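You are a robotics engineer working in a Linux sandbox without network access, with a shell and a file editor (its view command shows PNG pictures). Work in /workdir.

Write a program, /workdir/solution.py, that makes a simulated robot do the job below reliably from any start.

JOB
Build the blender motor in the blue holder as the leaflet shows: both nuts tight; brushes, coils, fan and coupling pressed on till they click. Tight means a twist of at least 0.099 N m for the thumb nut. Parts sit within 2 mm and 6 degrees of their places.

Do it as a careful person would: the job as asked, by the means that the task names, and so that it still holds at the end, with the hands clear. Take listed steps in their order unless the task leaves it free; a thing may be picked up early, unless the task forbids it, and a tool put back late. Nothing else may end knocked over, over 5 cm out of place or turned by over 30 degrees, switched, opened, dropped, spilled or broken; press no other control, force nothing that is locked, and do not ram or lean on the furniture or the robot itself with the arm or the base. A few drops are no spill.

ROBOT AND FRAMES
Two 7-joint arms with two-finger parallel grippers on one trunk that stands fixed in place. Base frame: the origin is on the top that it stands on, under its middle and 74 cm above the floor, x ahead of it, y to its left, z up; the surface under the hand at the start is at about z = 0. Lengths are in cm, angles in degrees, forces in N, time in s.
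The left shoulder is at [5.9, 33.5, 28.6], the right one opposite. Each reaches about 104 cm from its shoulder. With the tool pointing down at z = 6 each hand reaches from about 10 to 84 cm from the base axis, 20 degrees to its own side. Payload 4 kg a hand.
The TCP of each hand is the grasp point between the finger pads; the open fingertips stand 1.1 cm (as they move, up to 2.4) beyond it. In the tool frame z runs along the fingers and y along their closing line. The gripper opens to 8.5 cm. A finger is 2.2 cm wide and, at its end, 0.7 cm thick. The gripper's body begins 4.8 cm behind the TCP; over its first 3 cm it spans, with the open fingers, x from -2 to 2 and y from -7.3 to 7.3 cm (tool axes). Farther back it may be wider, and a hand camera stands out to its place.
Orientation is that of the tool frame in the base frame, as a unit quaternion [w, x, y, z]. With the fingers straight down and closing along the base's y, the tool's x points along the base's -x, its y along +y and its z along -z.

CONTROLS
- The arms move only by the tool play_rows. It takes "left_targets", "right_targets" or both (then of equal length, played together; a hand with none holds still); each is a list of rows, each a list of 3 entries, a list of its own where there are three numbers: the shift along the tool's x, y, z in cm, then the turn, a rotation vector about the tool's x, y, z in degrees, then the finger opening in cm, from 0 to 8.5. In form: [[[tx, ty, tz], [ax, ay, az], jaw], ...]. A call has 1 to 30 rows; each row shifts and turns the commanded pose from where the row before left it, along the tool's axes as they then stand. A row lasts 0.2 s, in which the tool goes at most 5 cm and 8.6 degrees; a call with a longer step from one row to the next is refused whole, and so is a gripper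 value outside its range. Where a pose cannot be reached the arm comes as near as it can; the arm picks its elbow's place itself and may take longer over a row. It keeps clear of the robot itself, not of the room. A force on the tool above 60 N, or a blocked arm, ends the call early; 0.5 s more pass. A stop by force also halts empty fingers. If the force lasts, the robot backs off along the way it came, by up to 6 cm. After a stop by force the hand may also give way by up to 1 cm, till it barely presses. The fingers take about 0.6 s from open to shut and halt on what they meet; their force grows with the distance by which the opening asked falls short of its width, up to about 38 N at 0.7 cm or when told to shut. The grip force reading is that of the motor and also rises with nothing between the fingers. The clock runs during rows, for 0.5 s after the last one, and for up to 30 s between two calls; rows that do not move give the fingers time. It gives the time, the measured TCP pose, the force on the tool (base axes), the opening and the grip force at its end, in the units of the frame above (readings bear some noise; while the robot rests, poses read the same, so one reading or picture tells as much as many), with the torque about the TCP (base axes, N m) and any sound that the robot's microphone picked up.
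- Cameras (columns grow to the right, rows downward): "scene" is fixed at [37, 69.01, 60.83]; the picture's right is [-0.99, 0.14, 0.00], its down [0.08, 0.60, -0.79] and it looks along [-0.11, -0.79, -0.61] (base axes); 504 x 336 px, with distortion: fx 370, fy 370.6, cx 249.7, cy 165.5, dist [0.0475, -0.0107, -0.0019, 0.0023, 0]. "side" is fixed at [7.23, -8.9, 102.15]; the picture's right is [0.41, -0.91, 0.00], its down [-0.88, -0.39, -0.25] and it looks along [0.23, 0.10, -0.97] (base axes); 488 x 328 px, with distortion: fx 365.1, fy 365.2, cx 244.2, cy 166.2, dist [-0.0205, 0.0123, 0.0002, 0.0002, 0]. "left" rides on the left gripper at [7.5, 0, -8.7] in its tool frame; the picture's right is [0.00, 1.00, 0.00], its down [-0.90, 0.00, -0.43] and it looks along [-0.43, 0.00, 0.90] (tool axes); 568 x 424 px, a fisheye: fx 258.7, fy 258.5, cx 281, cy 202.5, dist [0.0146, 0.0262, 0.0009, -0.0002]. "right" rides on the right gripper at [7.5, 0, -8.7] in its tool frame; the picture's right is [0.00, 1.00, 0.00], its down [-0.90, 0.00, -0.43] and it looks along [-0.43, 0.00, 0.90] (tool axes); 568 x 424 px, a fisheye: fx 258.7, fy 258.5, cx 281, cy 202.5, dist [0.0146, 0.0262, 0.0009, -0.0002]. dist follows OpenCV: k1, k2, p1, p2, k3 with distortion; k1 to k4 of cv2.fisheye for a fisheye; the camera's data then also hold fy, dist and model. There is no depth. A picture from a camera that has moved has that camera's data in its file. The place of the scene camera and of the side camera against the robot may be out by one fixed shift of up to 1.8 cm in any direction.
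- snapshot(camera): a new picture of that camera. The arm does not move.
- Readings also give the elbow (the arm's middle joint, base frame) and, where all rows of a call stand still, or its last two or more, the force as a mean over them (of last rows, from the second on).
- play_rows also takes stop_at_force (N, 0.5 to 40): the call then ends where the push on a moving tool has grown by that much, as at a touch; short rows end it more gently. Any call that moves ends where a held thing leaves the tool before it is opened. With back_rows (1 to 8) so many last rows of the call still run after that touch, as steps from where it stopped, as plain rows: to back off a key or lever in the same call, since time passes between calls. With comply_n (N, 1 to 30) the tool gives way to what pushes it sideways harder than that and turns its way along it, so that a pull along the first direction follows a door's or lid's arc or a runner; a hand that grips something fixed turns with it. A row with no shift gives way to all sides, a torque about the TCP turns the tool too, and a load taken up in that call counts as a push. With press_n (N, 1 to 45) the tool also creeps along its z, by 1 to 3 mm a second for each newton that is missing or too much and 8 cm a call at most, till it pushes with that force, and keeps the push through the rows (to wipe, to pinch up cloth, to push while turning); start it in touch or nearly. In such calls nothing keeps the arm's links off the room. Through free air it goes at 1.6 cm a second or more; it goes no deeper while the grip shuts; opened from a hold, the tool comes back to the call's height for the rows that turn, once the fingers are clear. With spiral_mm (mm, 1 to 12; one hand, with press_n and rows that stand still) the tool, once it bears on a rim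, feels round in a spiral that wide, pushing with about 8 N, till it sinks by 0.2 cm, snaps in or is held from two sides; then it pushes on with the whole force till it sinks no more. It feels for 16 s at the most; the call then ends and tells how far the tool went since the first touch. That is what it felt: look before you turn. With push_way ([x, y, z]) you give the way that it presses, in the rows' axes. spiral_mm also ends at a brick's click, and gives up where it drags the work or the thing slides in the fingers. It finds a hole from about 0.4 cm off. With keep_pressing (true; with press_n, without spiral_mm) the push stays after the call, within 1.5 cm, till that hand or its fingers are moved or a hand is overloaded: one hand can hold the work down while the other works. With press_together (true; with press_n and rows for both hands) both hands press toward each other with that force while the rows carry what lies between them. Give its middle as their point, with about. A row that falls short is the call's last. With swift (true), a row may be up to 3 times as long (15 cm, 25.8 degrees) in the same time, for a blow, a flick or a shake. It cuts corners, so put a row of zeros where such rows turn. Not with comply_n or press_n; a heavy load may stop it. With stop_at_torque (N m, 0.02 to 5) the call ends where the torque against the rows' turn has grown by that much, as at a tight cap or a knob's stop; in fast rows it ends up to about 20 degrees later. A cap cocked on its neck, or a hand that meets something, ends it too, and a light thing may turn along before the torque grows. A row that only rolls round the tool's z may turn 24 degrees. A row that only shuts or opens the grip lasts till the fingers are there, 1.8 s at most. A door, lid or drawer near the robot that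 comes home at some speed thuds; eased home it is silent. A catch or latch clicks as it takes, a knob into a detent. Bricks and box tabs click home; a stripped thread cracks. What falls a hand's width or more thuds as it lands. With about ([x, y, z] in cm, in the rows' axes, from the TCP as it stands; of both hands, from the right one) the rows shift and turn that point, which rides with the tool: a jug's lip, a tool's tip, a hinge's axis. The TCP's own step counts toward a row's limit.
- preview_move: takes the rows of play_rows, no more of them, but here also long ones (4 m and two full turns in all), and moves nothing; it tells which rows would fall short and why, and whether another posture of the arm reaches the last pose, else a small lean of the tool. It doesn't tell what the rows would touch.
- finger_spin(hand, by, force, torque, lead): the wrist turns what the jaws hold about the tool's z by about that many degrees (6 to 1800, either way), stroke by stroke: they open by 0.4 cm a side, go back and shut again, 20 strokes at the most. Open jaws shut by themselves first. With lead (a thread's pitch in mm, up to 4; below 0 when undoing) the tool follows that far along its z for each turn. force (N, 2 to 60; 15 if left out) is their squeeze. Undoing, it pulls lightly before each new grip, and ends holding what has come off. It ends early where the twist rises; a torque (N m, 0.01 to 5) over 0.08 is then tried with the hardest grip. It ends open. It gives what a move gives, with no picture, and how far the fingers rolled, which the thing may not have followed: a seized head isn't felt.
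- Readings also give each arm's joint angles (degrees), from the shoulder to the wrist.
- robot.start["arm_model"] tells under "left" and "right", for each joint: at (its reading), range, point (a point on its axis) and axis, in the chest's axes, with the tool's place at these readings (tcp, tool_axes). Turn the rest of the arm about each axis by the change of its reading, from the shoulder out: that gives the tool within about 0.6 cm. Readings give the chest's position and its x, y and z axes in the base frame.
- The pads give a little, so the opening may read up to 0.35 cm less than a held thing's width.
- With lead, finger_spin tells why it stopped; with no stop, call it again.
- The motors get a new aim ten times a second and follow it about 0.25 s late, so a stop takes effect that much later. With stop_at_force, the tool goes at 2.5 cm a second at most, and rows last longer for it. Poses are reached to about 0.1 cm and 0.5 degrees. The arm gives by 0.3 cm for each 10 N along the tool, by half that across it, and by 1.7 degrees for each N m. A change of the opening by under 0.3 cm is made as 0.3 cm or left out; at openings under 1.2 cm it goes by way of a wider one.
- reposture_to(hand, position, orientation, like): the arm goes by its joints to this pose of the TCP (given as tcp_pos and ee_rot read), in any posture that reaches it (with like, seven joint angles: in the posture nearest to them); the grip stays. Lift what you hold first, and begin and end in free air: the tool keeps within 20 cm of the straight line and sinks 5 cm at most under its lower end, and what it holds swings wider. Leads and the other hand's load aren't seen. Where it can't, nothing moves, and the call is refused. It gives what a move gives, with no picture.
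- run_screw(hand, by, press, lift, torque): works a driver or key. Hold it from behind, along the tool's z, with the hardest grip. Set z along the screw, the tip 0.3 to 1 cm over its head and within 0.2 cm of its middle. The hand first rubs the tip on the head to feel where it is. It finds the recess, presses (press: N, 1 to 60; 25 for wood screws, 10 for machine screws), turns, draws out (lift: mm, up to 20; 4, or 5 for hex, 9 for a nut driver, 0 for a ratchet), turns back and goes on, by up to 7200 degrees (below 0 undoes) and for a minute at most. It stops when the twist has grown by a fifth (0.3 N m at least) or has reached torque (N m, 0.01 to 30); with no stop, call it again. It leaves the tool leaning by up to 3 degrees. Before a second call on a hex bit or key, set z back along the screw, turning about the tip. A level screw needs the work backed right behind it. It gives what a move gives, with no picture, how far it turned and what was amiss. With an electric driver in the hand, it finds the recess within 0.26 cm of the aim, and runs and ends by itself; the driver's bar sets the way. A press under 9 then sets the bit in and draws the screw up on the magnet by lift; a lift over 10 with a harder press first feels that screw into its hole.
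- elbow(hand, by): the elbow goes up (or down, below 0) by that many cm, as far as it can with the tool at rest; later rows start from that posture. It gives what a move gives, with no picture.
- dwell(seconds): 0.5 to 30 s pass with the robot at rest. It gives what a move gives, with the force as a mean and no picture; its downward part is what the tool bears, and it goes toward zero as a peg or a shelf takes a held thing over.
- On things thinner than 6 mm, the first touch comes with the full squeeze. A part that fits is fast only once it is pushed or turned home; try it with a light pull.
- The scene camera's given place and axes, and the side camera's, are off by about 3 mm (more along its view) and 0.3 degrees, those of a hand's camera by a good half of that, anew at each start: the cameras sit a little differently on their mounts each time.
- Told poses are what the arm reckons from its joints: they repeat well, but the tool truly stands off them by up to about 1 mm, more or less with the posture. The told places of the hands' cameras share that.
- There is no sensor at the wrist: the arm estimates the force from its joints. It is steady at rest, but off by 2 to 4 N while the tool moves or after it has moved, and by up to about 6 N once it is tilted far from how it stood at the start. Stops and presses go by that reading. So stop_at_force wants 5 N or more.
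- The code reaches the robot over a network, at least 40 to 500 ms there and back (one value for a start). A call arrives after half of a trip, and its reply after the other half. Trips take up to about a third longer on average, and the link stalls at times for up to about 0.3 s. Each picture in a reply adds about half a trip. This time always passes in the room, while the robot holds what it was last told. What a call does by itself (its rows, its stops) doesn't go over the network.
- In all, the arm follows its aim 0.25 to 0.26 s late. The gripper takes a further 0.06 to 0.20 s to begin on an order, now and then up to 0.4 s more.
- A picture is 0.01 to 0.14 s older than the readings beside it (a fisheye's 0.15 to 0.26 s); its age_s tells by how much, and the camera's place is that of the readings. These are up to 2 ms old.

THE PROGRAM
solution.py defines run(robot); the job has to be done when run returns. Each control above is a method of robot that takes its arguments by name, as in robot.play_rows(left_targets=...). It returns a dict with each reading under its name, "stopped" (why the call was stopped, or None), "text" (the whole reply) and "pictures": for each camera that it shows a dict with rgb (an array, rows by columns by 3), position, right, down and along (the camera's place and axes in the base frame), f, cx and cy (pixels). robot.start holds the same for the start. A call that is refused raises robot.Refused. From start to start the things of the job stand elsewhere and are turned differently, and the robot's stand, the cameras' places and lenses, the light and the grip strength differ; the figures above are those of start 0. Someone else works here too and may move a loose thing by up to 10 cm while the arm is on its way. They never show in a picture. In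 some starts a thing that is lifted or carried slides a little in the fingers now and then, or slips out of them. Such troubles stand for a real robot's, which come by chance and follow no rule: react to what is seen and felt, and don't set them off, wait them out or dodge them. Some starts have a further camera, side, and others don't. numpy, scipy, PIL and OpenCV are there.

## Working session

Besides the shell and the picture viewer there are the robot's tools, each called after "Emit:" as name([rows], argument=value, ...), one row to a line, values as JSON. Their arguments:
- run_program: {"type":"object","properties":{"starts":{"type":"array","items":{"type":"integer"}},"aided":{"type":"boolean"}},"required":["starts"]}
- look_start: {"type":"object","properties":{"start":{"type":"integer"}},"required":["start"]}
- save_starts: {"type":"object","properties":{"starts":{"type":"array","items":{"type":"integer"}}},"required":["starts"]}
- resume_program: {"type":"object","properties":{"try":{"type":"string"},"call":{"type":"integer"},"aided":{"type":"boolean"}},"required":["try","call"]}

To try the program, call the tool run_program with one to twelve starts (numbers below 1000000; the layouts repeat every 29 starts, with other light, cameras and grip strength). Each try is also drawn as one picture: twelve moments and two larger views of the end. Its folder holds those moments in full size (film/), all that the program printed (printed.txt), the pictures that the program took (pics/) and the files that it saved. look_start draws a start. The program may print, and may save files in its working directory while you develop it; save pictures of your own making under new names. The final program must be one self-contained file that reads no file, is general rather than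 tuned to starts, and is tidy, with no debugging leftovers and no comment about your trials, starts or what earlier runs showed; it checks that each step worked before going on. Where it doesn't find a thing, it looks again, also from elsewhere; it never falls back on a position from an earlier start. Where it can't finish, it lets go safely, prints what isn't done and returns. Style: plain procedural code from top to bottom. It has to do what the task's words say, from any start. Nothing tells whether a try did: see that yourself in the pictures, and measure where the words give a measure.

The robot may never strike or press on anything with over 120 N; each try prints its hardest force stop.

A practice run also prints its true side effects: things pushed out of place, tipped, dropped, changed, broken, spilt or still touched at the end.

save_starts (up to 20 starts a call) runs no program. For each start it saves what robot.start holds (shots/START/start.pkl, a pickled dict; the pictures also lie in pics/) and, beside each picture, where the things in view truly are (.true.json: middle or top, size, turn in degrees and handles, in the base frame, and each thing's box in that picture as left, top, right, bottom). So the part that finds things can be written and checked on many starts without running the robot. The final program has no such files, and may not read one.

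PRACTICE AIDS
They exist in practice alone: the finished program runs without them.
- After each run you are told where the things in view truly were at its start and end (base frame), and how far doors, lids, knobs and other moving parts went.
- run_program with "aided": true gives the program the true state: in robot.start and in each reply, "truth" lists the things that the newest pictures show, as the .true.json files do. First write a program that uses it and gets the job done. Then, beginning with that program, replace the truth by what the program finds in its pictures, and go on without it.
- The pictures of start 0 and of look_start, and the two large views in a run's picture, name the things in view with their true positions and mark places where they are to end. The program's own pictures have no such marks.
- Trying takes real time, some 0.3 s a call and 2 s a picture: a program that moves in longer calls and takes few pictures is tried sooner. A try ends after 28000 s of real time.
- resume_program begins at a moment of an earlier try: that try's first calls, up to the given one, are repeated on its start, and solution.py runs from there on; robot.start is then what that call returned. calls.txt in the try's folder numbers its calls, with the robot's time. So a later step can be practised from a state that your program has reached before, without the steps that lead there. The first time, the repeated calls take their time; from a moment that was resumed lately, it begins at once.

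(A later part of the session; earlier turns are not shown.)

```bash
cd /workdir/dev; cat m3_parts.py m4_fit.py
```

```text
STUD = 2.24         # the studs stand this far either side of the motor's axis, along its x
SLOT = 1.85         # the brushes' slots, along its y
SOCKET = 2.15       # the coils' holes, along its y


def bore(radius, x=0.0, y=0.0, bottom=-1.0):
    return disc(radius, bottom, 20, HOLE, x, y)


def tray(material):
    return box(11.45, 10.88, 0, 1.7, material) + box(10.92, 10.35, 0.4, 9, HOLE)


SHAPES = {
    'holder': make_shape(box(6.06, 3.72, 0, 0.79, STEEL) + box(4.55, 3.75, 0, 1.2, BLUE, radius=0.3)
                         + disc(2.37, 1.1, 1.32, STEEL) + both(disc(0.65, 1.1, 1.32, STEEL, STUD))
                         + disc(1.38, 1.2, 2.0, STEEL, sharp=False) + disc(1.09, 1.4, 9, HOLE, sharp=False)
                         + both(disc(0.24, 1.2, 9.2, IRON, STUD) + disc(0.25, 9.19, 9.85, WHITE, STUD)), 0.15),
    'stand': make_shape(box(10.44, 2.2, 0, 1.9, CREAM, radius=0.25) + bore(0.43, bottom=0.7)
                        + sum((box(0.28, 0.43, 1.2, 9, HOLE, -x) + bore(0.27, x, bottom=1.2) for x in (4.77, 8.75)), []), 0.2),
    'blue tray': make_shape(tray(SKY), 0.4),
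    'white tray': make_shape(tray(WHITE), 0.4),
    'leaflet': make_shape(box(22, 15.5, -0.4, 0, CREAM), 0.8),
    'trunk': make_shape(disc(4.8, 0, 4.2, WHITE) + disc(3.0, 4, 12, DARK) + box(9.8, 2.6, 7.4, 10.1, DARK, -1.2, radius=2)
                        + box(6, 2, 10, 45, DARK, -4, radius=2) + disc(5.2, 0, 34, WHITE, 6, 33) + disc(5.2, 0, 34, WHITE, 6, -33), 0.8),
    'bearing': make_shape(disc(1.05, 0, 0.75, STEEL) + disc(0.9, 0, 0.75, RED) + disc(0.6, 0, 0.75, STEEL) + bore(0.43)),
    'long spacer': make_shape(disc(0.57, 0, 2.0, DARK) + bore(0.28)),
    'short spacer': make_shape(disc(0.56, 0, 1.0, WHITE) + bore(0.28)),
    'stator': make_shape(disc(2.8, 0.6, 3.4, IRON) + both(box(3, 1, -1, 9, HOLE, y=3.31) + bore(0.28, STUD)) + bore(1.51)
                         + both(box(1.15, 0.35, 0, 4.2, COPPER, y=1.92, radius=0.2, sharp=False))),
    'rotor': make_shape(disc(0.4, 0, 9.85, STEEL) + disc(0.29, 9, 12, STEEL) + disc(1.2, 1.6, 5.9, COPPER, sharp=False)
                        + disc(1.43, 2.4, 5.12, IRON) + disc(0.79, 5.9, 7.68, BRASS)),
    'plate': make_shape(disc(2.85, 0, 0.4, BROWN) + bore(0.97) + both(bore(0.28, STUD) + box(0.28, 0.43, -1, 9, HOLE, y=SLOT))),
    'brush': make_shape(box(0.25, 0.4, 0, 0.5, DARK) + box(0.6, 0.85, 0.4, 0.7, DARK) + box(0.3, 0.85, 0.85, 1.45, DARK, sharp=False)
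                        + box(0.58, 0.78, 0.7, 1.6, BRASS)),
    'bridge': make_shape(both(disc(0.64, 0, 1.9, STEEL, STUD)) + box(STUD, 0.64, 1.4, 1.9, STEEL) + box(0.8, 2.8, 1.4, 1.9, STEEL)
                         + disc(1.6, 1.4, 1.9, STEEL) + disc(1.38, 1.4, 2.3, STEEL, sharp=False) + disc(1.09, 1.7, 9, HOLE, sharp=False)
                         + bore(0.48) + both(bore(0.28, STUD) + bore(0.27, y=SOCKET))),
    'nut': make_shape(disc(0.45, 0, 0.4, BRASS, sharp=False) + disc(0.66, 0.3, 1.4, BRASS) + bore(0.25)),
    'coil': make_shape(disc(0.25, 0, 0.5, DARK) + disc(0.6, 0.4, 0.7, DARK) + disc(0.6, 1.8, 2.1, DARK) + disc(0.57, 0.7, 1.8, COPPER)),
    'fan': make_shape(disc(2.2, 0, 0.1, DARK) + disc(0.68, 0, 1.0, DARK) + bore(0.32)
                      + sum((box(2.2, 0.05, 0, 0.98, DARK, yaw=yaw) for yaw in range(0, 180, 30)), [])),
    'coupling': make_shape(disc(1.0, 0, 1.05, ORANGE) + disc(0.5, 0, 1.83, ORANGE) + disc(0.32, -1, 1.0, HOLE)
                           + sum((box(0.89, 0.11, 0, 1.83, ORANGE, yaw=yaw) for yaw in range(0, 180, 60)), [])),
}

# The gripper is drawn in the plane in which its fingers move: the shape's x, y, z are the tool's y, z, x.
GRIPPER_AXES = frame(axes=np.array([Y, Z, X]).T)


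def fingertips(opening):
    """How far the fingertips stand beyond the TCP."""
    return np.sqrt(5.705 ** 2 - (opening / 2 - 0.5) ** 2) - 3.3


def link(a, b, half_width, half_depth):
    (x, y), span = np.add(a, b) / 2, np.subtract(b, a)
    return box(np.hypot(*span) / 2 + half_width, half_width, -half_depth, half_depth, DARK, x, y, heading(span), half_width)


@lru_cache(None)
def gripper(opening):
    """The shape of the hand at an opening."""
    face, tip = opening / 2, fingertips(opening)
    bend = np.arcsin((face - 0.5) / 5.705)
    elbow = np.array([3.06, -8.4]) + 3.2 * np.array([np.cos(0.6 - bend), np.sin(0.6 - bend)])
    prisms = []
    for side in np.array([[1, 1], [-1, 1]]):
        inner, outer = side * [face + 0.85, tip - 4.45], side * [face + 2.56, tip - 5.1]
        prisms += box(0.34, 1.87, -1.1, 1.1, WHITE, side[0] * (face + 0.34), tip - 1.87)
        prisms += box(0.32, 2.0, -0.72, 0.72, DARK, side[0] * (face + 1.0), tip - 2.6)
        prisms += link(inner, outer, 0.65, 1.4) + link(side * [1.27, -7.75], inner, 0.62, 1.95) + link(outer, side * elbow, 0.65, 1.4)
    for half, front, back, low, high in ((3.6, -4.8, -8, -1.6, 1.6), (6.6, -6.5, -9.8, -2, 2), (3.9, -7.8, -14, -3.8, 3.8),
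                                         (2.0, -8.3, -12.3, -6.1, 10.1), (4.6, -13.8, -18.5, -4.6, 8.4)):
        prisms += box(half, (front - back) / 2, low, high, DARK, y=(front + back) / 2, radius=0.5)
    return make_shape(prisms, 0.3)


def pads(opening):
    """The finger pads in detail, as the hand's camera sees them: the shape's x, y, z are the tool's z, x, y."""
    prisms, tip = [], fingertips(opening)
    for side in (1, -1):
        rubber, backing, knuckle = (sorted(side * (opening / 2 + np.array(layer))) for layer in ((0, 0.165), (0.165, 0.65), (0.3, 2.5)))
        for layer, material in ((rubber, DARK), (backing, WHITE)):
            prisms += box(1.0, 1.1, *layer, material, tip - 1.0, radius=0.5) + box(1.2, 1.1, *layer, material, tip - 2.54)
        prisms += box(1.5, 1.05, *knuckle, DARK, tip - 5.0, -0.3, sharp=False)
    return make_shape(prisms)


# ---------------------------------------------------------------- fitting a shape's edges to pictures

GAMMA = 2.2


def middle(thing):
    return apply(thing['pose'], thing['shape']['middle'])


def hidden(points, eye, things):
    """Which points lie behind one of the things, seen from eye."""
    result = np.zeros(len(points), bool)
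    rays, lengths = unit(eye - points), np.linalg.norm(eye - points, axis=1)
    for thing in things:
        shape, offset, to_local = thing['shape'], middle(thing) - points, inverse(thing['pose'])
        along = np.maximum((offset * rays).sum(1), 0)
        index = np.flatnonzero(~result & (np.linalg.norm(offset - along[:, None] * rays, axis=1) < shape['reach']))
        gone, end = np.maximum(along - shape['reach'], 0.06), np.minimum(along + shape['reach'], lengths - 3)
        while len(index):
            room = gap(shape, apply(to_local, points[index] + gone[index, None] * rays[index]))
            result[index] = room < -0.012
            gone[index] += np.maximum(room, np.minimum(0.06 + 0.15 * gone[index], 0.25))
            index = index[~result[index] & (gone[index] < end[index])]
    return result


def in_picture(view, points):
    pixels = project(view, points)
    height, width = view['image'].shape[:2]
    inside = (pixels > 4).all(-1) & (pixels < [width - 5, height - 5]).all(-1)
    return inside & (np.linalg.norm(pixels - view['centre'], axis=-1) < 1.05 * view['focal'][0])


def visible_edges(shape, pose, view, others):
    """The shape's edge points that the view shows."""
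    eye = view['pose'][:3, 3]
    edges = shape['edges']
    facing = (unit(apply(inverse(pose), eye) - edges[:, :3]) * edges[:, 6:9]).sum(1)
    edges = edges[np.abs(facing) <= edges[:, 9]]
    points = apply(pose, edges[:, :3])
    keep = in_picture(view, points) & (np.abs((unit(eye - points) * (edges[:, 3:6] @ pose[:3, :3].T)).sum(1)) < 0.95)
    keep[keep] = ~hidden(points[keep], eye, [{'shape': shape, 'pose': pose}] + others + view['hand'])
    return edges[keep]


def edge_profiles(view, points, tangents, reach):
    """Pixels and normals of edge points, and how steeply the picture changes across them, every half pixel."""
    pixels = project(view, points)
    along = unit(project(view, points + 0.02 * tangents) - pixels)
    across = along[:, ::-1] * [1, -1]
    offsets = np.arange(-reach - 1, reach + 1.01, 0.5)[:, None, None] * across[:, None, None]
    lines = pixels[:, None, None] + offsets + np.array([[-0.8], [0], [0.8]]) * along[:, None, None]
    light = (np.maximum(sample(view['image'], lines), 0) ** GAMMA).mean(2)
    steepness = np.linalg.norm(light[:, 2:] - light[:, :-2], axis=-1)
    return pixels, across, steepness / (GAMMA * (light.mean((1, 2))[:, None] + 0.01) ** (1 - 1 / GAMMA))


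def nearest_steps(profiles):
    """For each profile the offset in pixels of its likeliest step, and how clear that is."""
    before, here, after = profiles[:, :-2], profiles[:, 1:-1], profiles[:, 2:]
    offsets = (np.arange(here.shape[1]) - here.shape[1] // 2) / 2
    merit = np.where((here >= before) & (here > after), np.sqrt(here) * np.exp(-(offsets / offsets[-1]) ** 2), 0)
    pick = np.arange(len(profiles)), merit.argmax(1)
    bend = np.minimum(before[pick] - 2 * here[pick] + after[pick], -1e-6)
    offsets = offsets[pick[1]] + np.clip(0.25 * (before[pick] - after[pick]) / bend, -0.25, 0.25)
    return offsets, (merit[pick] > 0) * here[pick] ** 2 / (here[pick] ** 2 + 0.025 ** 2)


def best_trial(slopes, profiles, slack):
    """Of many small moves, the one that puts most edge points on steps."""
    stride, centre = len(slopes) // 500 + 1, profiles.shape[1] // 2
    slopes, profiles = slopes[::stride], profiles[::stride]
    peaks = np.pad((profiles / (maximum_filter1d(profiles, 7) + 0.025)) ** 2, ((0, 0), (1, 1)))
    random, step = np.random.default_rng(0), np.zeros((1, 6))
    for spread in (1.3, 0.5, 0.2):
        trials = np.concatenate([step, np.repeat(step, 1500 // len(step), 0) + spread * slack * random.normal(size=(1500, 6))])
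        columns = np.clip(np.rint(2 * trials @ slopes.T).astype(int) + centre + 1, 0, 2 * centre + 2)
        scores = peaks[np.arange(len(peaks)), columns].mean(1) - 0.004 * ((trials / slack) ** 2).sum(1)
        step = trials[np.argsort(-scores)[:10]]
    return step[0]


def fit(shape, pose, views, slack, others=(), reach=8, axes=np.eye(3)):
    """Moves the shape till its edges lie on those in the views. Returns the pose and the share of edges that match.

    slack tells how far it is expected to be off, along the given axes and then round them; reach is the same in pixels.
    """
    slack = np.concatenate([slack[:3], np.radians(slack[3:])]) + 1e-5
    pivot, start, total = apply(pose, shape['middle']), pose, np.zeros(6)
    for stage, reach in enumerate((reach, 2, 1.5, 1.5)):
        if stage < 2:
            seen = [(view, visible_edges(shape, pose, view, list(others))) for view in views]
            seen = [(view, edges) for view, edges in seen if len(edges) > 8]
            if not seen:
                return start, 0.0
        slopes, profiles = [], []
        for view, edges in seen:
            points = apply(pose, edges[:, :3])
            pixels, across, profile = edge_profiles(view, points, edges[:, 3:6] @ pose[:3, :3].T, reach)
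            gradient = np.stack([((project(view, points + 1e-3 * axis) - pixels) * across).sum(1) for axis in axes.T], 1) * 1e3
            slopes.append(np.hstack([gradient, np.cross((points - pivot) @ axes, gradient)]))
            profiles.append(profile)
        slopes, profiles = np.concatenate(slopes), np.concatenate(profiles)
        if stage == 0:
            step = best_trial(slopes, profiles, slack)
        else:
            (offsets, clear), step = nearest_steps(profiles), np.zeros(6)
            for scale in reach * np.array([0.6, 0.4, 0.3, 0.3]):
                weighted = slopes.T * clear / (1 + ((offsets - slopes @ step) / scale) ** 2) ** 2
                step = np.linalg.solve(weighted @ slopes + np.diag(slack ** -2), weighted @ offsets - total / slack ** 2)
        total += step
        pose = frame(pivot + axes @ total[:3]) @ turn(axes @ total[3:], np.degrees(1)) @ frame(-pivot) @ start
    return pose, np.mean(clear * np.exp(-((offsets - slopes @ step) / 0.8) ** 2))
```

```bash
cd /workdir/dev; cat m5_arm.py m7_grasp.py
```

```text
# ---------------------------------------------------------------- the arms' geometry

HANDS = ('left', 'right')
SIDE = {'left': 1, 'right': -1}
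SIGNS = {'left': np.array([-1, 1, 1, 1, 1, 1, 1]), 'right': np.array([1, 1, -1, 1, -1, 1, -1])}
LOWEST, HIGHEST = np.array([-175, -126, -175, 2, -175, -117, -175]), np.array([175, 126, 175, 145, 175, 117, 175])
UPPER_ARM, FOREARM, HAND = 42.08, 31.44, 30.95
SWIVELS = np.arange(-65, 66, 10)
DOWN = turn(Y, 180)

# What the program knows: the robot, its last reading, the things on the bench, and for each hand the pose and
# opening last asked for, its camera's correction and what it holds.
world = {}


class Trouble(Exception):
    """A step did not work."""


def shoulder(hand):
    return np.array([6, 33 * SIDE[hand], 28.58])


def euler_zyz(axes):
    return np.degrees([np.arctan2(axes[:, 1, 2], axes[:, 0, 2]), np.arccos(np.clip(axes[:, 2, 2], -1, 1)),
                       np.arctan2(axes[:, 2, 1], -axes[:, 2, 0])]).T


def postures(hand, pose):
    """Joint angles that reach the pose: for each swivel of the elbow, and both ways of the shoulder and the wrist."""
    to_wrist = pose[:3, 3] - HAND * pose[:3, 2] - shoulder(hand)
    span, line = np.linalg.norm(to_wrist), unit(to_wrist)
    if not 25.3 < span < 72.6:
        return None
    up, swivels = unit(Z - line[2] * line), np.radians(SWIVELS)[:, None]
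    along = (span ** 2 + UPPER_ARM ** 2 - FOREARM ** 2) / (2 * span)
    elbows = along * line + np.sqrt(UPPER_ARM ** 2 - along ** 2) * (np.cos(swivels) * up + np.sin(swivels) * np.cross(line, up))
    upper, fore = unit(elbows), unit(to_wrist - elbows)
    hinge = unit(np.cross(upper, fore))
    first = euler_zyz(np.stack([np.cross(hinge, upper), hinge, upper], 2))
    last = euler_zyz(np.stack([np.cross(hinge, fore), hinge, fore], 1) @ pose[:3, :3] * [-1, -1, 1])
    bend = np.degrees(np.arccos((upper * fore).sum(1)))[:, None]
    ways = [[three, three * [1, -1, 1] + [180, 0, 180]] for three in (first, last)]
    return wrap(np.vstack([np.hstack([a, bend, b]) for a in ways[0] for b in ways[1]]) * SIGNS[hand])


def best_posture(hand, poses):
    """The strain of the easiest posture that passes through all the poses, and its joint angles at each of them."""
    options = [postures(hand, pose) for pose in poses]
    if any(option is None for option in options):
        return np.inf, None
    options = np.array(options)
    margin = np.minimum(options - LOWEST, HIGHEST - options)
    strain = ((np.maximum(30 - margin, 0) / 20) ** 2).sum(2) + ((options[..., [0, 2, 4, 6]] / [170, 170, 140, 300]) ** 2).sum(2)
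    strain = strain.max(0) + (np.tile(SWIVELS, 4) / 50) ** 2
    strain[(margin.min((0, 2)) < 3) | (np.abs(np.diff(options, axis=0)) > 60).any((0, 2))] = np.inf
    return strain.min(), options[:, strain.argmin()]


def arm_at(hand, joints):
    """The elbow, the wrist and the tool's pose at these joint angles."""
    joints = joints * SIGNS[hand]
    upper = Rotation.from_euler('ZYZ', joints[:3], degrees=True).as_matrix()
    fore = upper @ turn(Y, joints[3])[:3, :3]
    axes = fore @ Rotation.from_euler('ZYZ', joints[4:], degrees=True).as_matrix() * [-1, -1, 1]
    elbow = shoulder(hand) + UPPER_ARM * upper[:, 2]
    wrist = elbow + FOREARM * fore[:, 2]
    return elbow, wrist, frame(wrist + HAND * axes[:, 2], axes)


# ---------------------------------------------------------------- keeping clear

def new_thing(kind, pose):
    return {'kind': kind, 'shape': SHAPES[kind], 'pose': pose}


def hand_at(pose, opening):
    return {'shape': gripper(round(opening, 1)), 'pose': pose @ GRIPPER_AXES}


def standing(*but):
    """The things that are not in a hand."""
    left_out = list(but) + list(world['held'].values())
    return [thing for thing in world['things'] if not any(thing is other for other in left_out)]


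def clearance(body, things, enough=1.5):
    """How far a body is from the bench and the things, as far as that is under enough."""
    least = min(enough, apply(body['pose'], body['shape']['skin'])[:, 2].min())
    for thing in things:
        if gap(body['shape'], apply(inverse(body['pose']), middle(thing))) < thing['shape']['reach'] + least:
            for one, other in ((body, thing), (thing, body)):
                points = apply(inverse(other['pose']) @ one['pose'], one['shape']['skin'])
                points = points[(np.abs(points - other['shape']['middle']) < other['shape']['half'] + max(least, 0)).all(1)]
                least = gap(other['shape'], points).min(initial=least)
        if least < 0:
            break
    return least


def arm_clearance(hand, joints):
    """How far the forearm and the wrist are from the bench and from what stands on it."""
    elbow, wrist, pose = arm_at(hand, joints)
    points = np.concatenate([np.linspace(elbow, wrist, 8), np.linspace(wrist, apply(pose, -18 * Z), 4)])
    gaps = [gap(thing['shape'], apply(inverse(thing['pose']), points)).min() for thing in standing() if thing['kind'] in ('leaflet', 'trunk')]
    return min(gaps + [points[:, 2].min() - 3]) - 5


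def carried_clearance(hand, pose, enough):
    """The clearance of the hand and its load at a pose."""
    least, load = clearance(hand_at(pose, opening(hand)), standing(), enough), world['held'][hand]
    return least if load is None else clearance({'shape': load['shape'], 'pose': pose @ load['in hand']}, standing(), least)


# ---------------------------------------------------------------- moving

def tool(hand):
    reading = world['reading']
    return frame(reading[hand + '_tcp_pos'], Rotation.from_quat(np.roll(reading[hand + '_ee_rot'], -1)).as_matrix())


def opening(hand):
    return min(max(world['reading'][hand + '_gripper_width'], 0.0), 8.5)


def act(control, **arguments):
    reply = world['reading'] = getattr(world['robot'], control)(**arguments)
    for hand, load in world['held'].items():
        if load is not None:
            load['pose'] = tool(hand) @ load['in hand']
    log_act(control, arguments, reply)  #dbg
    return reply


def play(hand, steps, **options):
    """Plays rows of shift and turn with the opening last asked for."""
    rows = [[list(map(float, move)), list(map(float, spin)), float(world['jaw'][hand])] for move, spin in steps]
    return act('play_rows', **{hand + '_targets': rows}, **options)


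def still(count):
    return [((0, 0, 0), (0, 0, 0))] * count


def set_jaw(hand, width):
    world['jaw'][hand] = min(width, 8.5)
    play(hand, still(2))


def glide(hand, goal, step=2.5, **options):
    """Moves the tool to goal in a straight line. Returns whether it got there without a stop."""
    start = world['aim'][hand]
    way, spin = goal[:3, 3] - start[:3, 3], rotation_between(start, goal)
    count = int(max(np.linalg.norm(way) / step, np.linalg.norm(spin) / 7)) + 1
    steps = [(way @ (start @ turn(spin, k / count))[:3, :3] / count, spin / count) for k in range(count)] + still(1)
    for first in range(0, len(steps), 30):
        if play(hand, steps[first:first + 30], **options)['stopped']:
            share = np.clip((tool(hand)[:3, 3] - start[:3, 3]) @ way / (way @ way + 1e-9), 0, 1)
            goal = frame(share * way) @ start @ turn(spin, share)
            break
    astray = distance(tool(hand), goal) > 0.5 or np.linalg.norm(rotation_between(tool(hand), goal)) > 3
    world['aim'][hand] = tool(hand) if astray else goal
    return not (astray or world['reading']['stopped'])


def reposture(hand, joints, goal):
    quaternion = np.roll(Rotation.from_matrix(goal[:3, :3]).as_quat(), 1)
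    try:
        reply = act('reposture_to', hand=hand, position=goal[:3, 3].tolist(), orientation=quaternion.tolist(), like=joints.tolist())
    except world['robot'].Refused as refusal:
        log('refused', refusal)  #dbg
        return False
    arrived = not reply['stopped'] and distance(tool(hand), goal) < 0.5
    world['aim'][hand] = goal if arrived else tool(hand)
    return arrived


def raised(hand, pose, height):
    """The pose lifted to a height, and drawn toward the middle of the arm's range if it is out of reach there."""
    lifted = shift(z=max(height - pose[2, 3], 0)) @ pose
    outward = (lifted[:3, 3] - HAND * lifted[:3, 2] - shoulder(hand)) * [1, 1, 0]
    inward = unit(outward) * (1 if np.linalg.norm(outward) < 35 else -1)
    options = [frame(inward * amount) @ lifted for amount in range(0, 30, 2)]
    return min(options, key=lambda option: min(best_posture(hand, [option])[0], 99) + 0.3 * distance(option, lifted))


def line_is_clear(hand, start, goal):
    way, count = goal[:3, 3] - start[:3, 3], int(distance(start, goal) / 2.5) + 1
    return all(carried_clearance(hand, frame(way * k / count) @ start, 0.1) > 0 for k in range(1, count + 1))


def swing_is_clear(hand, start, goal):
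    """Whether the arm can go straight from one set of joint angles to another with room to spare."""
    lowest = min(arm_at(hand, joints)[2][2, 3] for joints in (start, goal)) - 4
    for joints in np.linspace(start, goal, int(np.abs(goal - start).max() / 5) + 3):
        pose = arm_at(hand, joints)[2]
        if pose[2, 3] < lowest or arm_clearance(hand, joints) < 1 or carried_clearance(hand, pose, 2.5) < 2:
            return False
    return True


def travel(hand, poses):
    """Takes the tool over everything to the first pose, in a posture that also suits the others."""
    other = HANDS[hand == 'left']
    if distance(tool(other), parking(other)) > 3 and distance(poses[0], parking(hand)) > 3:
        travel(other, [parking(other)])
    for height in (0, 20, 28, 36, 44, 50):
        here, there = raised(hand, world['aim'][hand], height), raised(hand, poses[0], height)
        strain, joints = best_posture(hand, [there] + poses)
        if strain == np.inf:
            strain, joints = best_posture(hand, [there])
        now, nearby = np.array(world['reading'][hand + '_joint angles']), postures(hand, here)
        if nearby is not None and height:
            now = nearby[np.abs(nearby - now).max(1).argmin()]
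        if strain == np.inf or not line_is_clear(hand, there, poses[0]) or not (height == 50 or swing_is_clear(hand, now, joints[0])):
            continue
        if distance(here, world['aim'][hand]) > 0.1:
            glide(hand, here, 4.0)
        if reposture(hand, joints[0], there) and (distance(there, poses[0]) < 0.1 or glide(hand, poses[0], 4.0)):
            return
    raise Trouble('the %s hand found no way' % hand)


def parking(hand):
    return shift(12, 66 * SIDE[hand], 42) @ turn(Z, 80 * SIDE[hand]) @ DOWN


# ---------------------------------------------------------------- looking

def look(hand):
    """A view from the hand's camera."""
    picture = world['robot'].snapshot(camera=hand)['pictures'][hand]
    view = {'image': picture['rgb'].astype(np.float32) / 255, 'pose': camera_pose(picture) @ world['mount'][hand],
            'focal': np.array([picture['f'], picture['fy']]), 'centre': np.array([picture['cx'], picture['cy']]),
            'dist': picture['dist'], 'tool': tool(hand), 'hand': [hand_at(tool(hand), opening(hand))]}
    log_view(hand, view)  #dbg
    return view


def calibrate(hand):
    """Finds from the finger pads in its pictures how far the camera sits off its told place."""
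    shifts = []
    for width in (7.0, 5.0, 3.0):
        set_jaw(hand, width)
        view = {**look(hand), 'hand': []}
        told = tool(hand) @ inverse(GRIPPER_AXES)
        seen, quality = fit(pads(opening(hand)), told, [view], [0.14] * 3 + [0] * 3, reach=12)
        shifts.append((told - seen)[:3, 3] @ view['pose'][:3, :3])
        log('calibrate', hand, width, shifts[-1], quality)  #dbg
    world['mount'][hand] = frame(np.median(shifts, 0))


# ---------------------------------------------------------------- choosing a grip

# Where a part can be gripped: the turn of the closing line from its y axis, its width there, and the faces that the pads
# meet, as half their breadth, their bottom and their top. The first grip is the one to fit it with.
GRIPS = {
    'bearing': [(0, 2.1, 0, 0, 0.75)],
    'long spacer': [(0, 1.14, 0, 0, 2.0)],
    'short spacer': [(0, 1.12, 0, 0, 1.0)],
    'stator': [(0, 4.7, 1.0, 1.4, 3.4), (90, 5.6, 0, 1.4, 3.4)],
    'rotor': [(0, 0.8, 0, 7.9, 9.85), (0, 2.86, 0, 2.4, 5.1)],
    'plate': [(0, 5.7, 0, 0, 0.4), (90, 5.7, 0, 0, 0.4)],
    'brush': [(90, 1.2, 0.7, 0.5, 1.6), (0, 1.7, 0.5, 0.4, 1.6)],
    'bridge': [(0, 5.6, 0.7, 1.4, 1.9), (90, 5.76, 0, 0.4, 1.9)],
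    'nut': [(0, 1.32, 0, 0.3, 1.4)],
    'coil': [(0, 1.2, 0, 0.4, 2.1)],
    'fan': [(0, 4.4, 0, 0, 1.0)],
    'coupling': [(0, 2.0, 0, 0, 1.05)],
}
TWO_FOLD = ('stator', 'plate', 'brush', 'bridge')
PLAY = 0.9          # by how much the fingers stand wider than a part that they go round
BACK_OFF = 6.0      # how far from a part the hand begins its approach


def twins(kind):
    """The turns that leave a part looking the same."""
    return [turn(Z, yaw) for yaw in range(0, 360, 180 if kind in TWO_FOLD else 30 if kind == 'fan' else 15)]


def holds(grip, tilt, offset):
    """The tool's poses in the part's frame, from a deep bite to a shallow one, each with the share of the faces that it covers."""
    yaw, width, breadth, bottom, top = grip
    centred = turn(Z, yaw) @ shift(z=(bottom + top) / 2) @ turn(Y, tilt) @ DOWN
    across, up = np.meshgrid(np.linspace(-breadth, breadth, 5), np.linspace(bottom, top, 15))
    faces = apply(inverse(centred) @ turn(Z, yaw), np.column_stack([across.ravel(), 0 * up.ravel(), up.ravel()]))
    options = []
    for bite in np.arange(min(faces[:, 2].max(), 1.2) + 0.24, -0.8, -0.12):
        covered = (faces[:, 2] < bite) & (np.abs(faces[:, 0] - offset) < 1.1)
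        if covered.mean() > 0.3:
            options.append((centred @ shift(offset, 0, bite - fingertips(width)), covered.mean()))
    return options


def approach(pose):
    return [pose @ shift(z=-BACK_OFF), pose]


def hand_fits(pose, width, things, rise):
    """Whether the fingers can close round a part at this pose, and get there or away along rise."""
    checks = ((0, width), (0, width + PLAY + 0.2), (1, width + PLAY + 0.2), (2.5, width + PLAY), (BACK_OFF, width + PLAY))
    return all(clearance(hand_at(frame(rise * back) @ pose, wide), things, 0.11) > 0.1 for back, wide in checks)


def best_stance(hand, places, options, width, things, bound):
    """Of the places of a part, the cheapest for the hand to hold it at: its cost, the place and the deepest hold that fits."""
    strains = []
    for place in places:
        strain, joints = best_posture(hand, approach(place @ options[0][0]))
        strains.append(strain if strain < bound and arm_clearance(hand, joints[-1]) > 1 else np.inf)
    best = bound, None, None
    for index in np.argsort(strains):
        for depth, (hold, covered) in enumerate(options):
            cost, pose = strains[index] + 3 * (1 - covered), places[index] @ hold
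            if cost >= best[0]:
                break
            if hand_fits(pose, width, things, -pose[:3, 2]):
                best = cost, places[index], depth
                break
    return best


def plan_move(part, goals, grips, tilts):
    """The best way to take the part from where it lies to one of the goals with one grip, or None."""
    things, best, plan = standing(part), 30.0, None
    starts = [part['pose'] @ twin for twin in twins(part['kind'])]
    ways = [(2 * index + cost + 1.5 * abs(offset), grip, tilt, offset) for index, grip in enumerate(grips)
            for tilt, cost in tilts for offset in (0, -0.4, 0.4, -0.75, 0.75)]
    for cost, grip, tilt, offset in sorted(ways):
        options = holds(grip, tilt, offset)
        if cost >= best or not options:
            continue
        level = [start for start in starts if abs((start @ options[0][0])[2, 1]) < 0.55 and (start @ options[0][0])[2, 2] < -0.45]
        flattest = min([abs((start @ options[0][0])[2, 1]) for start in level], default=0)
        level = [start for start in level if abs((start @ options[0][0])[2, 1]) < flattest + 0.1]
        for hand in HANDS:
            first, start, depth = best_stance(hand, level, options, grip[1], things, best - cost)
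            if start is None:
                continue
            second, goal, shallower = best_stance(hand, goals, options[depth:], grip[1], things, best - cost - first)
            if goal is not None:
                best = cost + first + second
                plan = {'hand': hand, 'start': start, 'goal': goal, 'hold': options[depth + shallower][0], 'width': grip[1]}
                plan['dbg'] = (best, tilt, offset, options[depth + shallower][1])  #dbg
    log('plan', part['kind'], plan and (plan['hand'], np.array(plan['dbg']), 'yaws', round(heading((plan['start'] @ plan['hold'])[:3, 0])), round(heading((plan['goal'] @ plan['hold'])[:3, 0]))))  #dbg
    return plan
```

```bash
cd /workdir/dev; cat d_log.py e1.py e2.py an.py t1.py; ls ../runs ../runs/011* ../runs/012*
```

```text
import pickle, time, builtins
np.set_printoptions(precision=2, suppress=True, linewidth=200)
LOG = open('log.txt', 'w')
VIEWS = []
def log(*a): builtins.print(*[round(float(x), 3) if isinstance(x, (float, np.floating)) else x for x in a], file=LOG, flush=True)
CALLS = [0]
def log_act(control, arguments, reply):
    CALLS[0] += 1
    hand = arguments.get('hand') or ('left' if 'left_targets' in arguments else 'right')
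    extra = {k: (np.round(v, 2).tolist() if isinstance(v, (list, float)) else v) for k, v in arguments.items() if not k.endswith('_targets') and k not in ('hand', 'position', 'orientation', 'like')}
    rows = arguments.get(hand + '_targets', [])
    notes = [l for l in reply['text'].split('\n') if l and 'joints allow' not in l and not any(l.startswith(k) for k in ('clock', 'left_', 'right_', 'chest'))]
    log('   .', CALLS[0], 't%.0f' % reply['clock'], control[:4], hand[0], len(rows), extra or '', np.array(reply[hand + '_tcp_pos']), 'F', np.round(reply[hand + '_ft_force'], 0), 'w', reply[hand + '_gripper_width'], reply[hand + '_finger_force'],
        np.round(reply[hand + '_joint angles']).astype(int) if control == 'reposture_to' else '', reply['stopped'] or '', ' | '.join(notes))
def log_view(hand, view):
    CALLS[0] += 1
    view['id'] = len(VIEWS)
    VIEWS.append(view['id'])
    v = {k: view[k] for k in ('pose', 'focal', 'centre', 'dist', 'tool', 'id')}
    v['rgb'] = (view['image'] * 255).round().astype(np.uint8); v['opening'] = opening(hand); v['side'] = hand
    v['things'] = [(t['kind'], t['pose']) for t in world['things']]
    with open('views.pkl', 'ab') as f: pickle.dump(v, f)
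    log('   . view', view['id'], hand)
def things_from_truth(T):
    names = {'wound stator': 'stator', 'wound rotor': 'rotor', 'brush plate': 'plate', 'bridge bracket': 'bridge', 'shaft bearing': 'bearing', 'long spacer': 'long spacer', 'short spacer': 'short spacer', 'thumb nut': 'nut', 'carbon brush': 'brush', 'choke coil': 'coil'}
    out = []
    for t in T:
        k = names[t['name']]
        pose = frame(t['centre']) @ turn(Z, t['yaw']) @ turn(Y, t['tilt']) @ frame(-SHAPES[k]['middle'])
        if t['tilt'] == 0: pose[2, 3] = t['foot_top_z'][0]
        out.append(new_thing(k, pose))
    return out


def restore(robot, fn):
    world.update(pickle.load(open(fn, 'rb')), robot=robot, reading=robot.start)
    for t in world['things']: t['shape'] = SHAPES.get(t['kind'], t['shape'])
    CALLS[0] = int(fn.split('world')[-1][:-4])


UPRIGHT = [(0, 0)] + [(s * t, t / 6) for t in (12, 22, 32) for s in (1, -1)]
def two_views(hand, pose, side=4.0):
    views = []
    for p in (pose @ shift(y=side), pose):
        glide(hand, p); views.append(look(hand))
    return views
def refit(thing, views, slack, reach=8):
    old = thing['pose']
    thing['pose'], q = fit(thing['shape'], old, views, slack, [t for t in world['things'] if t is not thing], reach)
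    log('fit', thing['kind'], [v['id'] for v in views], thing['pose'][:3, 3], 'moved', (thing['pose'] - old)[:3, 3], rotation_between(old, thing['pose']), 'q', q)
    with open('fits.pkl', 'ab') as f: pickle.dump((thing['kind'], [v['id'] for v in views], thing['pose'], q), f)
    return q
def take(part, plan):
    hand = plan['hand']; part['pose'] = plan['start']
    spin = 3 if part['kind'] in TWO_FOLD + ('fan', 'coupling') else 0
    travel(hand, approach(part['pose'] @ plan['hold']))
    set_jaw(hand, plan['width'] + PLAY)
    views = two_views(hand, approach(part['pose'] @ plan['hold'])[0] @ shift(z=1.5))
    refit(part, views, [0.15, 0.15, 0.08, 0, 0, spin])
    glide(hand, part['pose'] @ plan['hold'], stop_at_force=8)
    views.append(look(hand))
    refit(part, views, [0.05, 0.05, 0.08, 0, 0, spin / 3], 4)
    set_jaw(hand, 0)
    part['in hand'] = inverse(tool(hand)) @ part['pose']; world['held'][hand] = part
    log('in hand', part['in hand'][:3, 3], 'planned', inverse(plan['hold'])[:3, 3])
    glide(hand, shift(z=4) @ world['aim'][hand], 1.5)
    in_hand(hand, look(hand))
def in_hand(hand, view):
    part = world['held'][hand]; old = part['in hand']
    pose, q = fit(part['shape'], view['tool'] @ old, [view], [0.06, 0.06, 0.02, 0.3, 0.5, 0.5 if part['kind'] in TWO_FOLD else 0], standing(), 5, view['tool'][:3, :3])
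    part['in hand'] = inverse(view['tool']) @ pose; part['pose'] = pose
    log('in hand', view['id'], part['in hand'][:3, 3], 'moved', (part['in hand'] - old)[:3, 3], rotation_between(old, part['in hand']), 'q', q)
    with open('fits.pkl', 'ab') as f: pickle.dump((part['kind'], [view['id']], pose, q), f)
def put(part, plan, local, mouth, drop, error=(0, 0)):
    hand = plan['hand']; holder = world['holder']
    local = inverse(holder['pose']) @ shift(z=-drop) @ plan['goal']
    at = lambda h: shift(error[0], error[1], h) @ holder['pose'] @ local @ inverse(part['in hand'])
    top = max(mouth + 1.0, 11.0 - local[2, 3] if part['kind'] == 'bearing' else 0)
    travel(hand, [at(top + 1), at(drop)])
    views = two_views(hand, at(top))
    in_hand(hand, views[-1])
    refit(holder, views, [0.15, 0.15, 0.1, 0.1, 0.1, 0.5])
    glide(hand, at(mouth + 0.4))
    for attempt in range(4):
        done = glide(hand, at(drop), 0.5, stop_at_force=5)
        left = (part['pose'] - holder['pose'] @ local)[:3, 3]
        log('left', left)
        if done or left[2] < drop + 0.15: break
        play(hand, still(5), press_n=8, spiral_mm=3)
        world['aim'][hand] = frame(tool(hand)[:3, 3], world['aim'][hand][:3, :3])
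        log('after spiral', (part['pose'] - holder['pose'] @ local)[:3, 3])
    look(hand)
    set_jaw(hand, plan['width'] + 0.7); world['held'][hand] = None
    part['pose'] = holder['pose'] @ local
    look(hand)
    glide(hand, at(top))
    refit(part, [look(hand)], [0.1, 0.1, 0.1, 0.5, 0.5, 0.5])
    log('truth', [(t['name'], t['centre'], t['foot_top_z'], t['tilt']) for t in world['reading'].get('truth', []) if np.hypot(*(np.array(t['centre'][:2]) - holder['pose'][:2, 3])) < 4])
def step(kind, local, mouth, drop, error=(0, 0)):
    part = [t for t in world['things'] if t['kind'] == kind and not t.get('done')][0]
    goals = [shift(z=drop) @ world['holder']['pose'] @ local @ twin for twin in twins(kind)]
    t = time.time(); plan = plan_move(part, goals, GRIPS[kind][:1], UPRIGHT); log('planning took', time.time() - t)
    take(part, plan); put(part, plan, local, mouth, drop, error); part['done'] = True
    pickle.dump({k: v for k, v in world.items() if k != 'robot'}, open('world%d.pkl' % CALLS[0], 'wb'))
def begin(robot):
    world.update(robot=robot, reading=robot.start, held=dict.fromkeys(HANDS), jaw=dict.fromkeys(HANDS, 8.5), mount={h: np.eye(4) for h in HANDS})
    world['aim'] = {h: tool(h) for h in HANDS}
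    T = things_from_truth(robot.start['truth'])
    world['holder'] = new_thing('holder', shift(50, -5))
    BT, WT = shift(70.3, -9.45) @ turn(Z, -16), shift(23.95, -3.98) @ turn(Z, -0.55)
    world['things'] = T + [new_thing('trunk', frame()), world['holder'], new_thing('stand', shift(49.68, 7.89) @ turn(Z, -1.8)), new_thing('blue tray', BT), new_thing('white tray', WT),
        new_thing('fan', WT @ shift(5, 4.75, 0.4)), new_thing('coupling', BT @ shift(6.45, 6.15, 0.4)), new_thing('leaflet', shift(50, 31, 14) @ turn(X, 60))]
    for h in HANDS:
        glide(h, raised(h, tool(h), 42))
    for h in HANDS:
        travel(h, [parking(h)])
        calibrate(h)
def run(robot):
    begin(robot)
    step('bearing', shift(z=1.4), 0.6, 0.45)
    step('long spacer', shift(STUD, 0, 1.32), 8.55, 0.6)
    step('long spacer', shift(-STUD, 0, 1.32), 8.55, 0.6)
    step('stator', shift(z=2.72), 6.55, 0)
def run(robot):
    restore(robot, '/workdir/runs/011_start11/world123.pkl')
    step('short spacer', shift(STUD, 0, 6.1), 3.75, 0)
    step('short spacer', shift(-STUD, 0, 6.1), 3.75, 0)
    step('rotor', shift(z=0.9), 9.2, 0)
    step('plate', shift(z=7.1), 6.0, 0)
import os,sys
_d='/workdir/dev/'
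exec(''.join(open(f).read() for f in sorted(__import__('glob').glob(_d+'m[0-9]*_*.py')))+open(_d+'dbg.py').read())
def log(*a): pass
def stream(fn):
    out=[]
    with open(fn,'rb') as f:
        while True:
            try: out.append(pickle.load(f))
            except EOFError: return out
def rundir(n): return sorted(glob.glob(f'/workdir/runs/{n}*'))[-1]
def views(n):
    V=stream(rundir(n)+'/views.pkl')
    class Lazy(dict):
        def __missing__(s,k):
            if k=='image': return s['rgb'].astype(np.float32)/255
            if k=='hand': return [hand_at(s['tool'],s['opening'])]
            raise KeyError(k)
    return [Lazy(v) for v in V]
def full(v): return {**v,'image':v['image'],'hand':v['hand']}
def fits(n): return stream(rundir(n)+'/fits.pkl')
exec(open('an.py').read())
ims=[]
for n,ids in (('011',(0,2,3,5,8,9,20,33,35,36,38)),('012',(29,30,32))):
  V=views(n)
  for i in ids:
    v={**full(V[i]),'hand':[]}; told=v['tool']@inverse(GRIPPER_AXES); S=pads(v['opening'])
    p,q=fit(S,told,[v],[0.14]*3+[0]*3,reach=12)
    print(n,i,v['side'],v['opening'],(p-told)[:3,3]@v['tool'][:3,:3],round(q,2),'cam in tool',(inverse(v['tool'])@v['pose'])[:3,3])
    if i in (0,35,36): ims.append(overlay(v,[dict(shape=S,pose=told)],apply(v['tool'],[0,0,0.5]),10,520,gamma=0.6))
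sheet(ims,3)
../runs:
003_start26
004_start26
005_start26
006_start19
007_start19
008_start19
008_start24
009_start11
010_start11
011_start11
012_start11

../runs/011_start11:
calls.txt
film
film.png
fits.pkl
log.txt
pics
printed.txt
solution.py
views.pkl
world123.pkl
world41.pkl
world66.pkl
world93.pkl

../runs/012_start11:
calls.txt
film
film.png
fits.pkl
log.txt
pics
printed.txt
solution.py
views.pkl
world149.pkl
world176.pkl
world201.pkl
world226.pkl
```

```bash
cd /workdir/dev; cat dbg.py ba.py; cat b6.py; ls /workdir /workdir/*.png /tmp/*.png 2>/dev/null | head -50
```

```text
import pickle, numpy as np, cv2, sys, json, glob
np.set_printoptions(precision=3, suppress=True, linewidth=170)
def mkview(pic, fix=None):
    return {'image': pic['rgb'].astype(np.float32)/255, 'pose': camera_pose(pic) if fix is None else camera_pose(pic) @ fix, 'focal': np.array([pic['f'], pic['fy']]), 'centre': np.array([pic['cx'], pic['cy']]), 'dist': pic['dist'], 'hand': []}
def overlay(view, things, P=None, size=None, n=400, others=(), gamma=0.8, text=''):
    if P is None: P = middle(things[0])
    if size is None: size = 2.5 * things[0]['shape']['reach']
    c = view['pose'][:3, 3]; d = unit(P - c)
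    r = unit(np.cross(view['pose'][:3, 1], d)); dn = np.cross(d, r)
    if dn[2] > 0.05: r, dn = -r, -dn
    g = (np.arange(n) - (n - 1) / 2) / n * size
    im = sample(view['image'], project(view, P + g[None, :, None] * r + g[:, None, None] * dn))
    im = (np.clip(im, 0, 1)[:, :, ::-1] ** gamma * 255).astype(np.uint8).copy()
    D = np.linalg.norm(P - c)
    for t in things:
        e = visible_edges(t['shape'], t['pose'], view, list(others) + [u for u in things if u is not t])
        q = apply(t['pose'], e[:, :3]) - c; q = q * (D / (q @ d))[:, None]
        for a, b in zip(q @ r, q @ dn):
            cv2.circle(im, (int(round((a / size * n + (n - 1) / 2) * 16)), int(round((b / size * n + (n - 1) / 2) * 16))), 14, (255, 0, 255), -1, cv2.LINE_AA, 4)
    cv2.putText(im, text, (3, 14), 0, 0.45, (0, 255, 255), 1, cv2.LINE_AA)
    return im
def sheet(ims, cols, fn='/tmp/v.png'):
    ims = list(ims)
    while len(ims) % cols: ims.append(ims[0] * 0)
    cv2.imwrite(fn, np.vstack([np.hstack(ims[i:i + cols]) for i in range(0, len(ims), cols)]))
exec(open('m1_geom.py').read()+open('m2_shapes.py').read()+open('m3_parts.py').read()+open('m4_fit.py').read()+open('dbg.py').read())
def load(run): return pickle.load(open(f'../runs/{run}/shots.pkl','rb'))
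def dpoints(pr0, pr1, e):
    i=e[:,10].astype(int); a=np.array(pr0,float)[i]; d=np.array(pr1,float)[i]-a
    n=e[:,6:9]; c,s=np.cos(a[:,7]),np.sin(a[:,7])
    lx=n[:,0]*c+n[:,1]*s; ly=-n[:,0]*s+n[:,1]*c
    ux=np.sign(lx)*(d[:,2]-d[:,4]); uy=np.sign(ly)*(d[:,3]-d[:,4])
    f=(e[:,2]-a[:,5])/(a[:,6]-a[:,5])
    lv=np.array(pr0,float)[:,5:7].ravel(); dl=np.array(pr1,float)[:,5:7].ravel()-lv
    dz=np.where((np.abs(f-0.5)<0.4999)&(np.abs(e[:,5])<0.5), dl[np.abs(e[:,2,None]-lv).argmin(1)], d[:,5]*(1-f)+d[:,6]*f)
    return np.stack([d[:,0]+ux*c-uy*s+d[:,4]*n[:,0], d[:,1]+ux*s+uy*c+d[:,4]*n[:,1], dz],1)
def ba(objs, P, views, sig=0.1, reaches=(6,4,3,2,1.5,1.5,1.2), mount=None, msig=(0.15,0.2), vsig=0.03, fixed=(), hand=None, spacing=0.1, verbose=True):
    """objs: list of dict(fn,pose,slack,views(optional idx)); P: params dict"""
    names=[k for k in P if k not in fixed]; P=dict(P); P0=dict(P)
    nP,nO,nV=len(names),6*len(objs),3*len(views); N=nP+nO+6+nV
    prior=np.concatenate([[sig[k] if isinstance(sig,dict) and k in sig else (0.1 if isinstance(sig,dict) else sig) for k in names]]+[np.r_[o['slack'][:3],np.radians(o['slack'][3:])] for o in objs]+[[msig[0]]*3+[np.radians(msig[1])]*3,[vsig]*nV])
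    x=np.zeros(N); base=[v['pose'].copy() for v in views]; pose0=[o['pose'].copy() for o in objs]
    mount=np.eye(4) if mount is None else mount
    def setup():
        for j,k in enumerate(names): P[k]=P0[k]+x[j]
        for j,o in enumerate(objs):
            u=x[nP+6*j:nP+6*j+6]; o['pose']=frame(pose0[j][:3,3]+u[:3])@turn(u[3:],np.degrees(1))@frame(axes=pose0[j][:3,:3]); o['prisms']=o['fn'](P); o['shape']=make_shape(o['prisms'],o.get('spacing',spacing))
        m=x[nP+nO:nP+nO+6]; M=mount@frame(m[:3])@turn(m[3:],np.degrees(1))
        for j,v in enumerate(views): v['pose']=frame(x[nP+nO+6+3*j:][:3])@base[j]@M
        return M
    for reach in reaches:
        M=setup(); J=[];r=[];w=[]
        for oi,o in enumerate(objs):
            pert=[o['fn']({**P,k:P[k]+1e-3}) for k in names]
            for vi,v in enumerate(views):
                if 'views' in o and vi not in o['views']: continue
                e=visible_edges(o['shape'],o['pose'],v,[u for u in objs if u is not o and ('views' not in u or vi in u['views'])])
                if len(e)<5: continue
                R=o['pose'][:3,:3]; pts=apply(o['pose'],e[:,:3])
                px,ac,prof=edge_profiles(v,pts,e[:,3:6]@R.T,reach); off,st=nearest_steps(prof)
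                g=np.stack([((project(v,pts+1e-3*a)-px)*ac).sum(1) for a in np.eye(3)],1)*1e3
                j=np.zeros((len(e),N))
                for k in range(nP): j[:,k]=((dpoints(o['prisms'],pert[k],e)@R.T)*g).sum(1)*1e3
                j[:,nP+6*oi:nP+6*oi+6]=np.hstack([g,np.cross(pts-o['pose'][:3,3],g)])
                Rc=v['pose'][:3,:3]
                j[:,nP+nO:nP+nO+6]=-np.hstack([g@Rc,np.cross(pts-v['pose'][:3,3],g)@Rc])
                j[:,nP+nO+6+3*vi:nP+nO+9+3*vi]=-g
                J.append(j);r.append(off);w.append(st)
        J,r,w=np.concatenate(J),np.concatenate(r),np.concatenate(w); step=np.zeros(N)
        for sc in (0.6*reach,0.4*reach,0.3*reach,0.3*reach):
            W=1.5*w/(1+((r-J@step)/sc)**2)**2; H=J.T*W@J+np.diag(prior**-2.)
            step=np.linalg.solve(H,J.T*W@r-x/prior**2)
        x+=step
    M=setup(); sd=np.sqrt(np.diag(np.linalg.inv(H)))
    if verbose:
        print('n',len(r),'med res',np.median(np.abs(r-J@step)).round(3))
        print(' '.join(f'{k}={P[k]:.3f}({sd[j]*1000:.0f})' for j,k in enumerate(names)))
        for o in objs: print('pose',o['pose'][:3,3],'yaw',round(heading(o['pose'][:3,0]),2),'z axis',o['pose'][:3,2])
        print('mount',M[:3,3],np.degrees(Rotation.from_matrix(M[:3,:3]).as_rotvec()),'view shifts rms',x[-nV:].reshape(-1,3).std(0))
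    return P,M
def truth(start):
    out=[]
    for f in sorted(glob.glob(f'../shots/{start}/pics/*.true.json')):
        d=json.load(open(f)); d=d if isinstance(d,list) else d['things']
        for t in d:
            if not any(t['name']==u['name'] and t['centre']==u['centre'] for u in out): out.append(t)
    return out
def tpose(t): return shift(t['centre'][0],t['centre'][1],t['foot_top_z'][0])@turn(Z,t['yaw'])
exec(open('ba.py').read())
PAD_AXES=frame(axes=np.array([Z,X,Y]).T)
def padfn(w):
    def f(p):
        face,tip=w/2+p['f'],fingertips(w)+p['t']; s=[]
        for side in (1,-1):
            for a,b,m in ((0,p['g'],DARK),(p['g'],p['g']+p['w'],WHITE)):
                lo,hi=sorted([side*(face+a),side*(face+b)])
                s+=box(1.0,p['x'],lo,hi,m,tip-1.0,radius=p['r'])+box(1.2,p['x'],lo,hi,m,tip-p['b']+1.2)
            lo,hi=sorted([side*(face+0.3),side*(face+2.5)])
            s+=box(1.5,1.05,lo,hi,DARK,tip-5.0,-0.3,sharp=False)
        return s
    return f
P=dict(f=0,g=0.165,w=0.487,x=1.1,t=0.0,b=3.7,r=0.5)
V=[]
for s in range(29):
    d=pickle.load(open(f'../shots/{s}/start.pkl','rb'))
    for h in ('left','right'):
        v=mkview(d['pictures'][h]); T=frame(d[h+'_tcp_pos'],Rotation.from_quat(np.roll(d[h+'_ee_rot'],-1)).as_matrix())@PAD_AXES
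        v['pose']=inverse(T)@v['pose']; v['p0']=v['pose'].copy(); V.append(v)
if __name__=='__main__':
  for it in range(4):
    S=make_shape(padfn(8.5)(P),0.1); out=[]
    for v in V:
        v['pose']=v['p0']; p,q=fit(S,np.eye(4),[v],[0.12]*3+[0]*3,reach=10); v['pose']=inverse(p)@v['p0']; out.append(np.r_[-p[:3,3],q,v['p0'][:3,3],v['pose'][:3,3]])
    out=np.array(out); print(out.mean(0),out.std(0))
    P,_=ba([dict(fn=padfn(8.5),pose=np.eye(4),slack=[1e-4]*6)],P,V,sig=0.1,reaches=(2,1.5),msig=(1e-4,1e-4),vsig=0.05,verbose=False,fixed=('t','f'))
    print({k:round(float(x),3) for k,x in P.items()})
  sheet([overlay(v,[dict(shape=S,pose=np.eye(4))],np.array([-0.8,0.5,y]),5,400,gamma=0.6) for v in V[0:12:6] for y in (-4.6,4.6)],4)
/tmp/a.png
/tmp/b.png
/tmp/leaf0.png
/tmp/leaf1.png
/tmp/leaf2.png
/tmp/side0.png
/tmp/side1.png
/tmp/side2.png
/tmp/v.png
/tmp/v1.png

/workdir:
__pycache__
dev
pics
runs
shots
solution.py
start0
```

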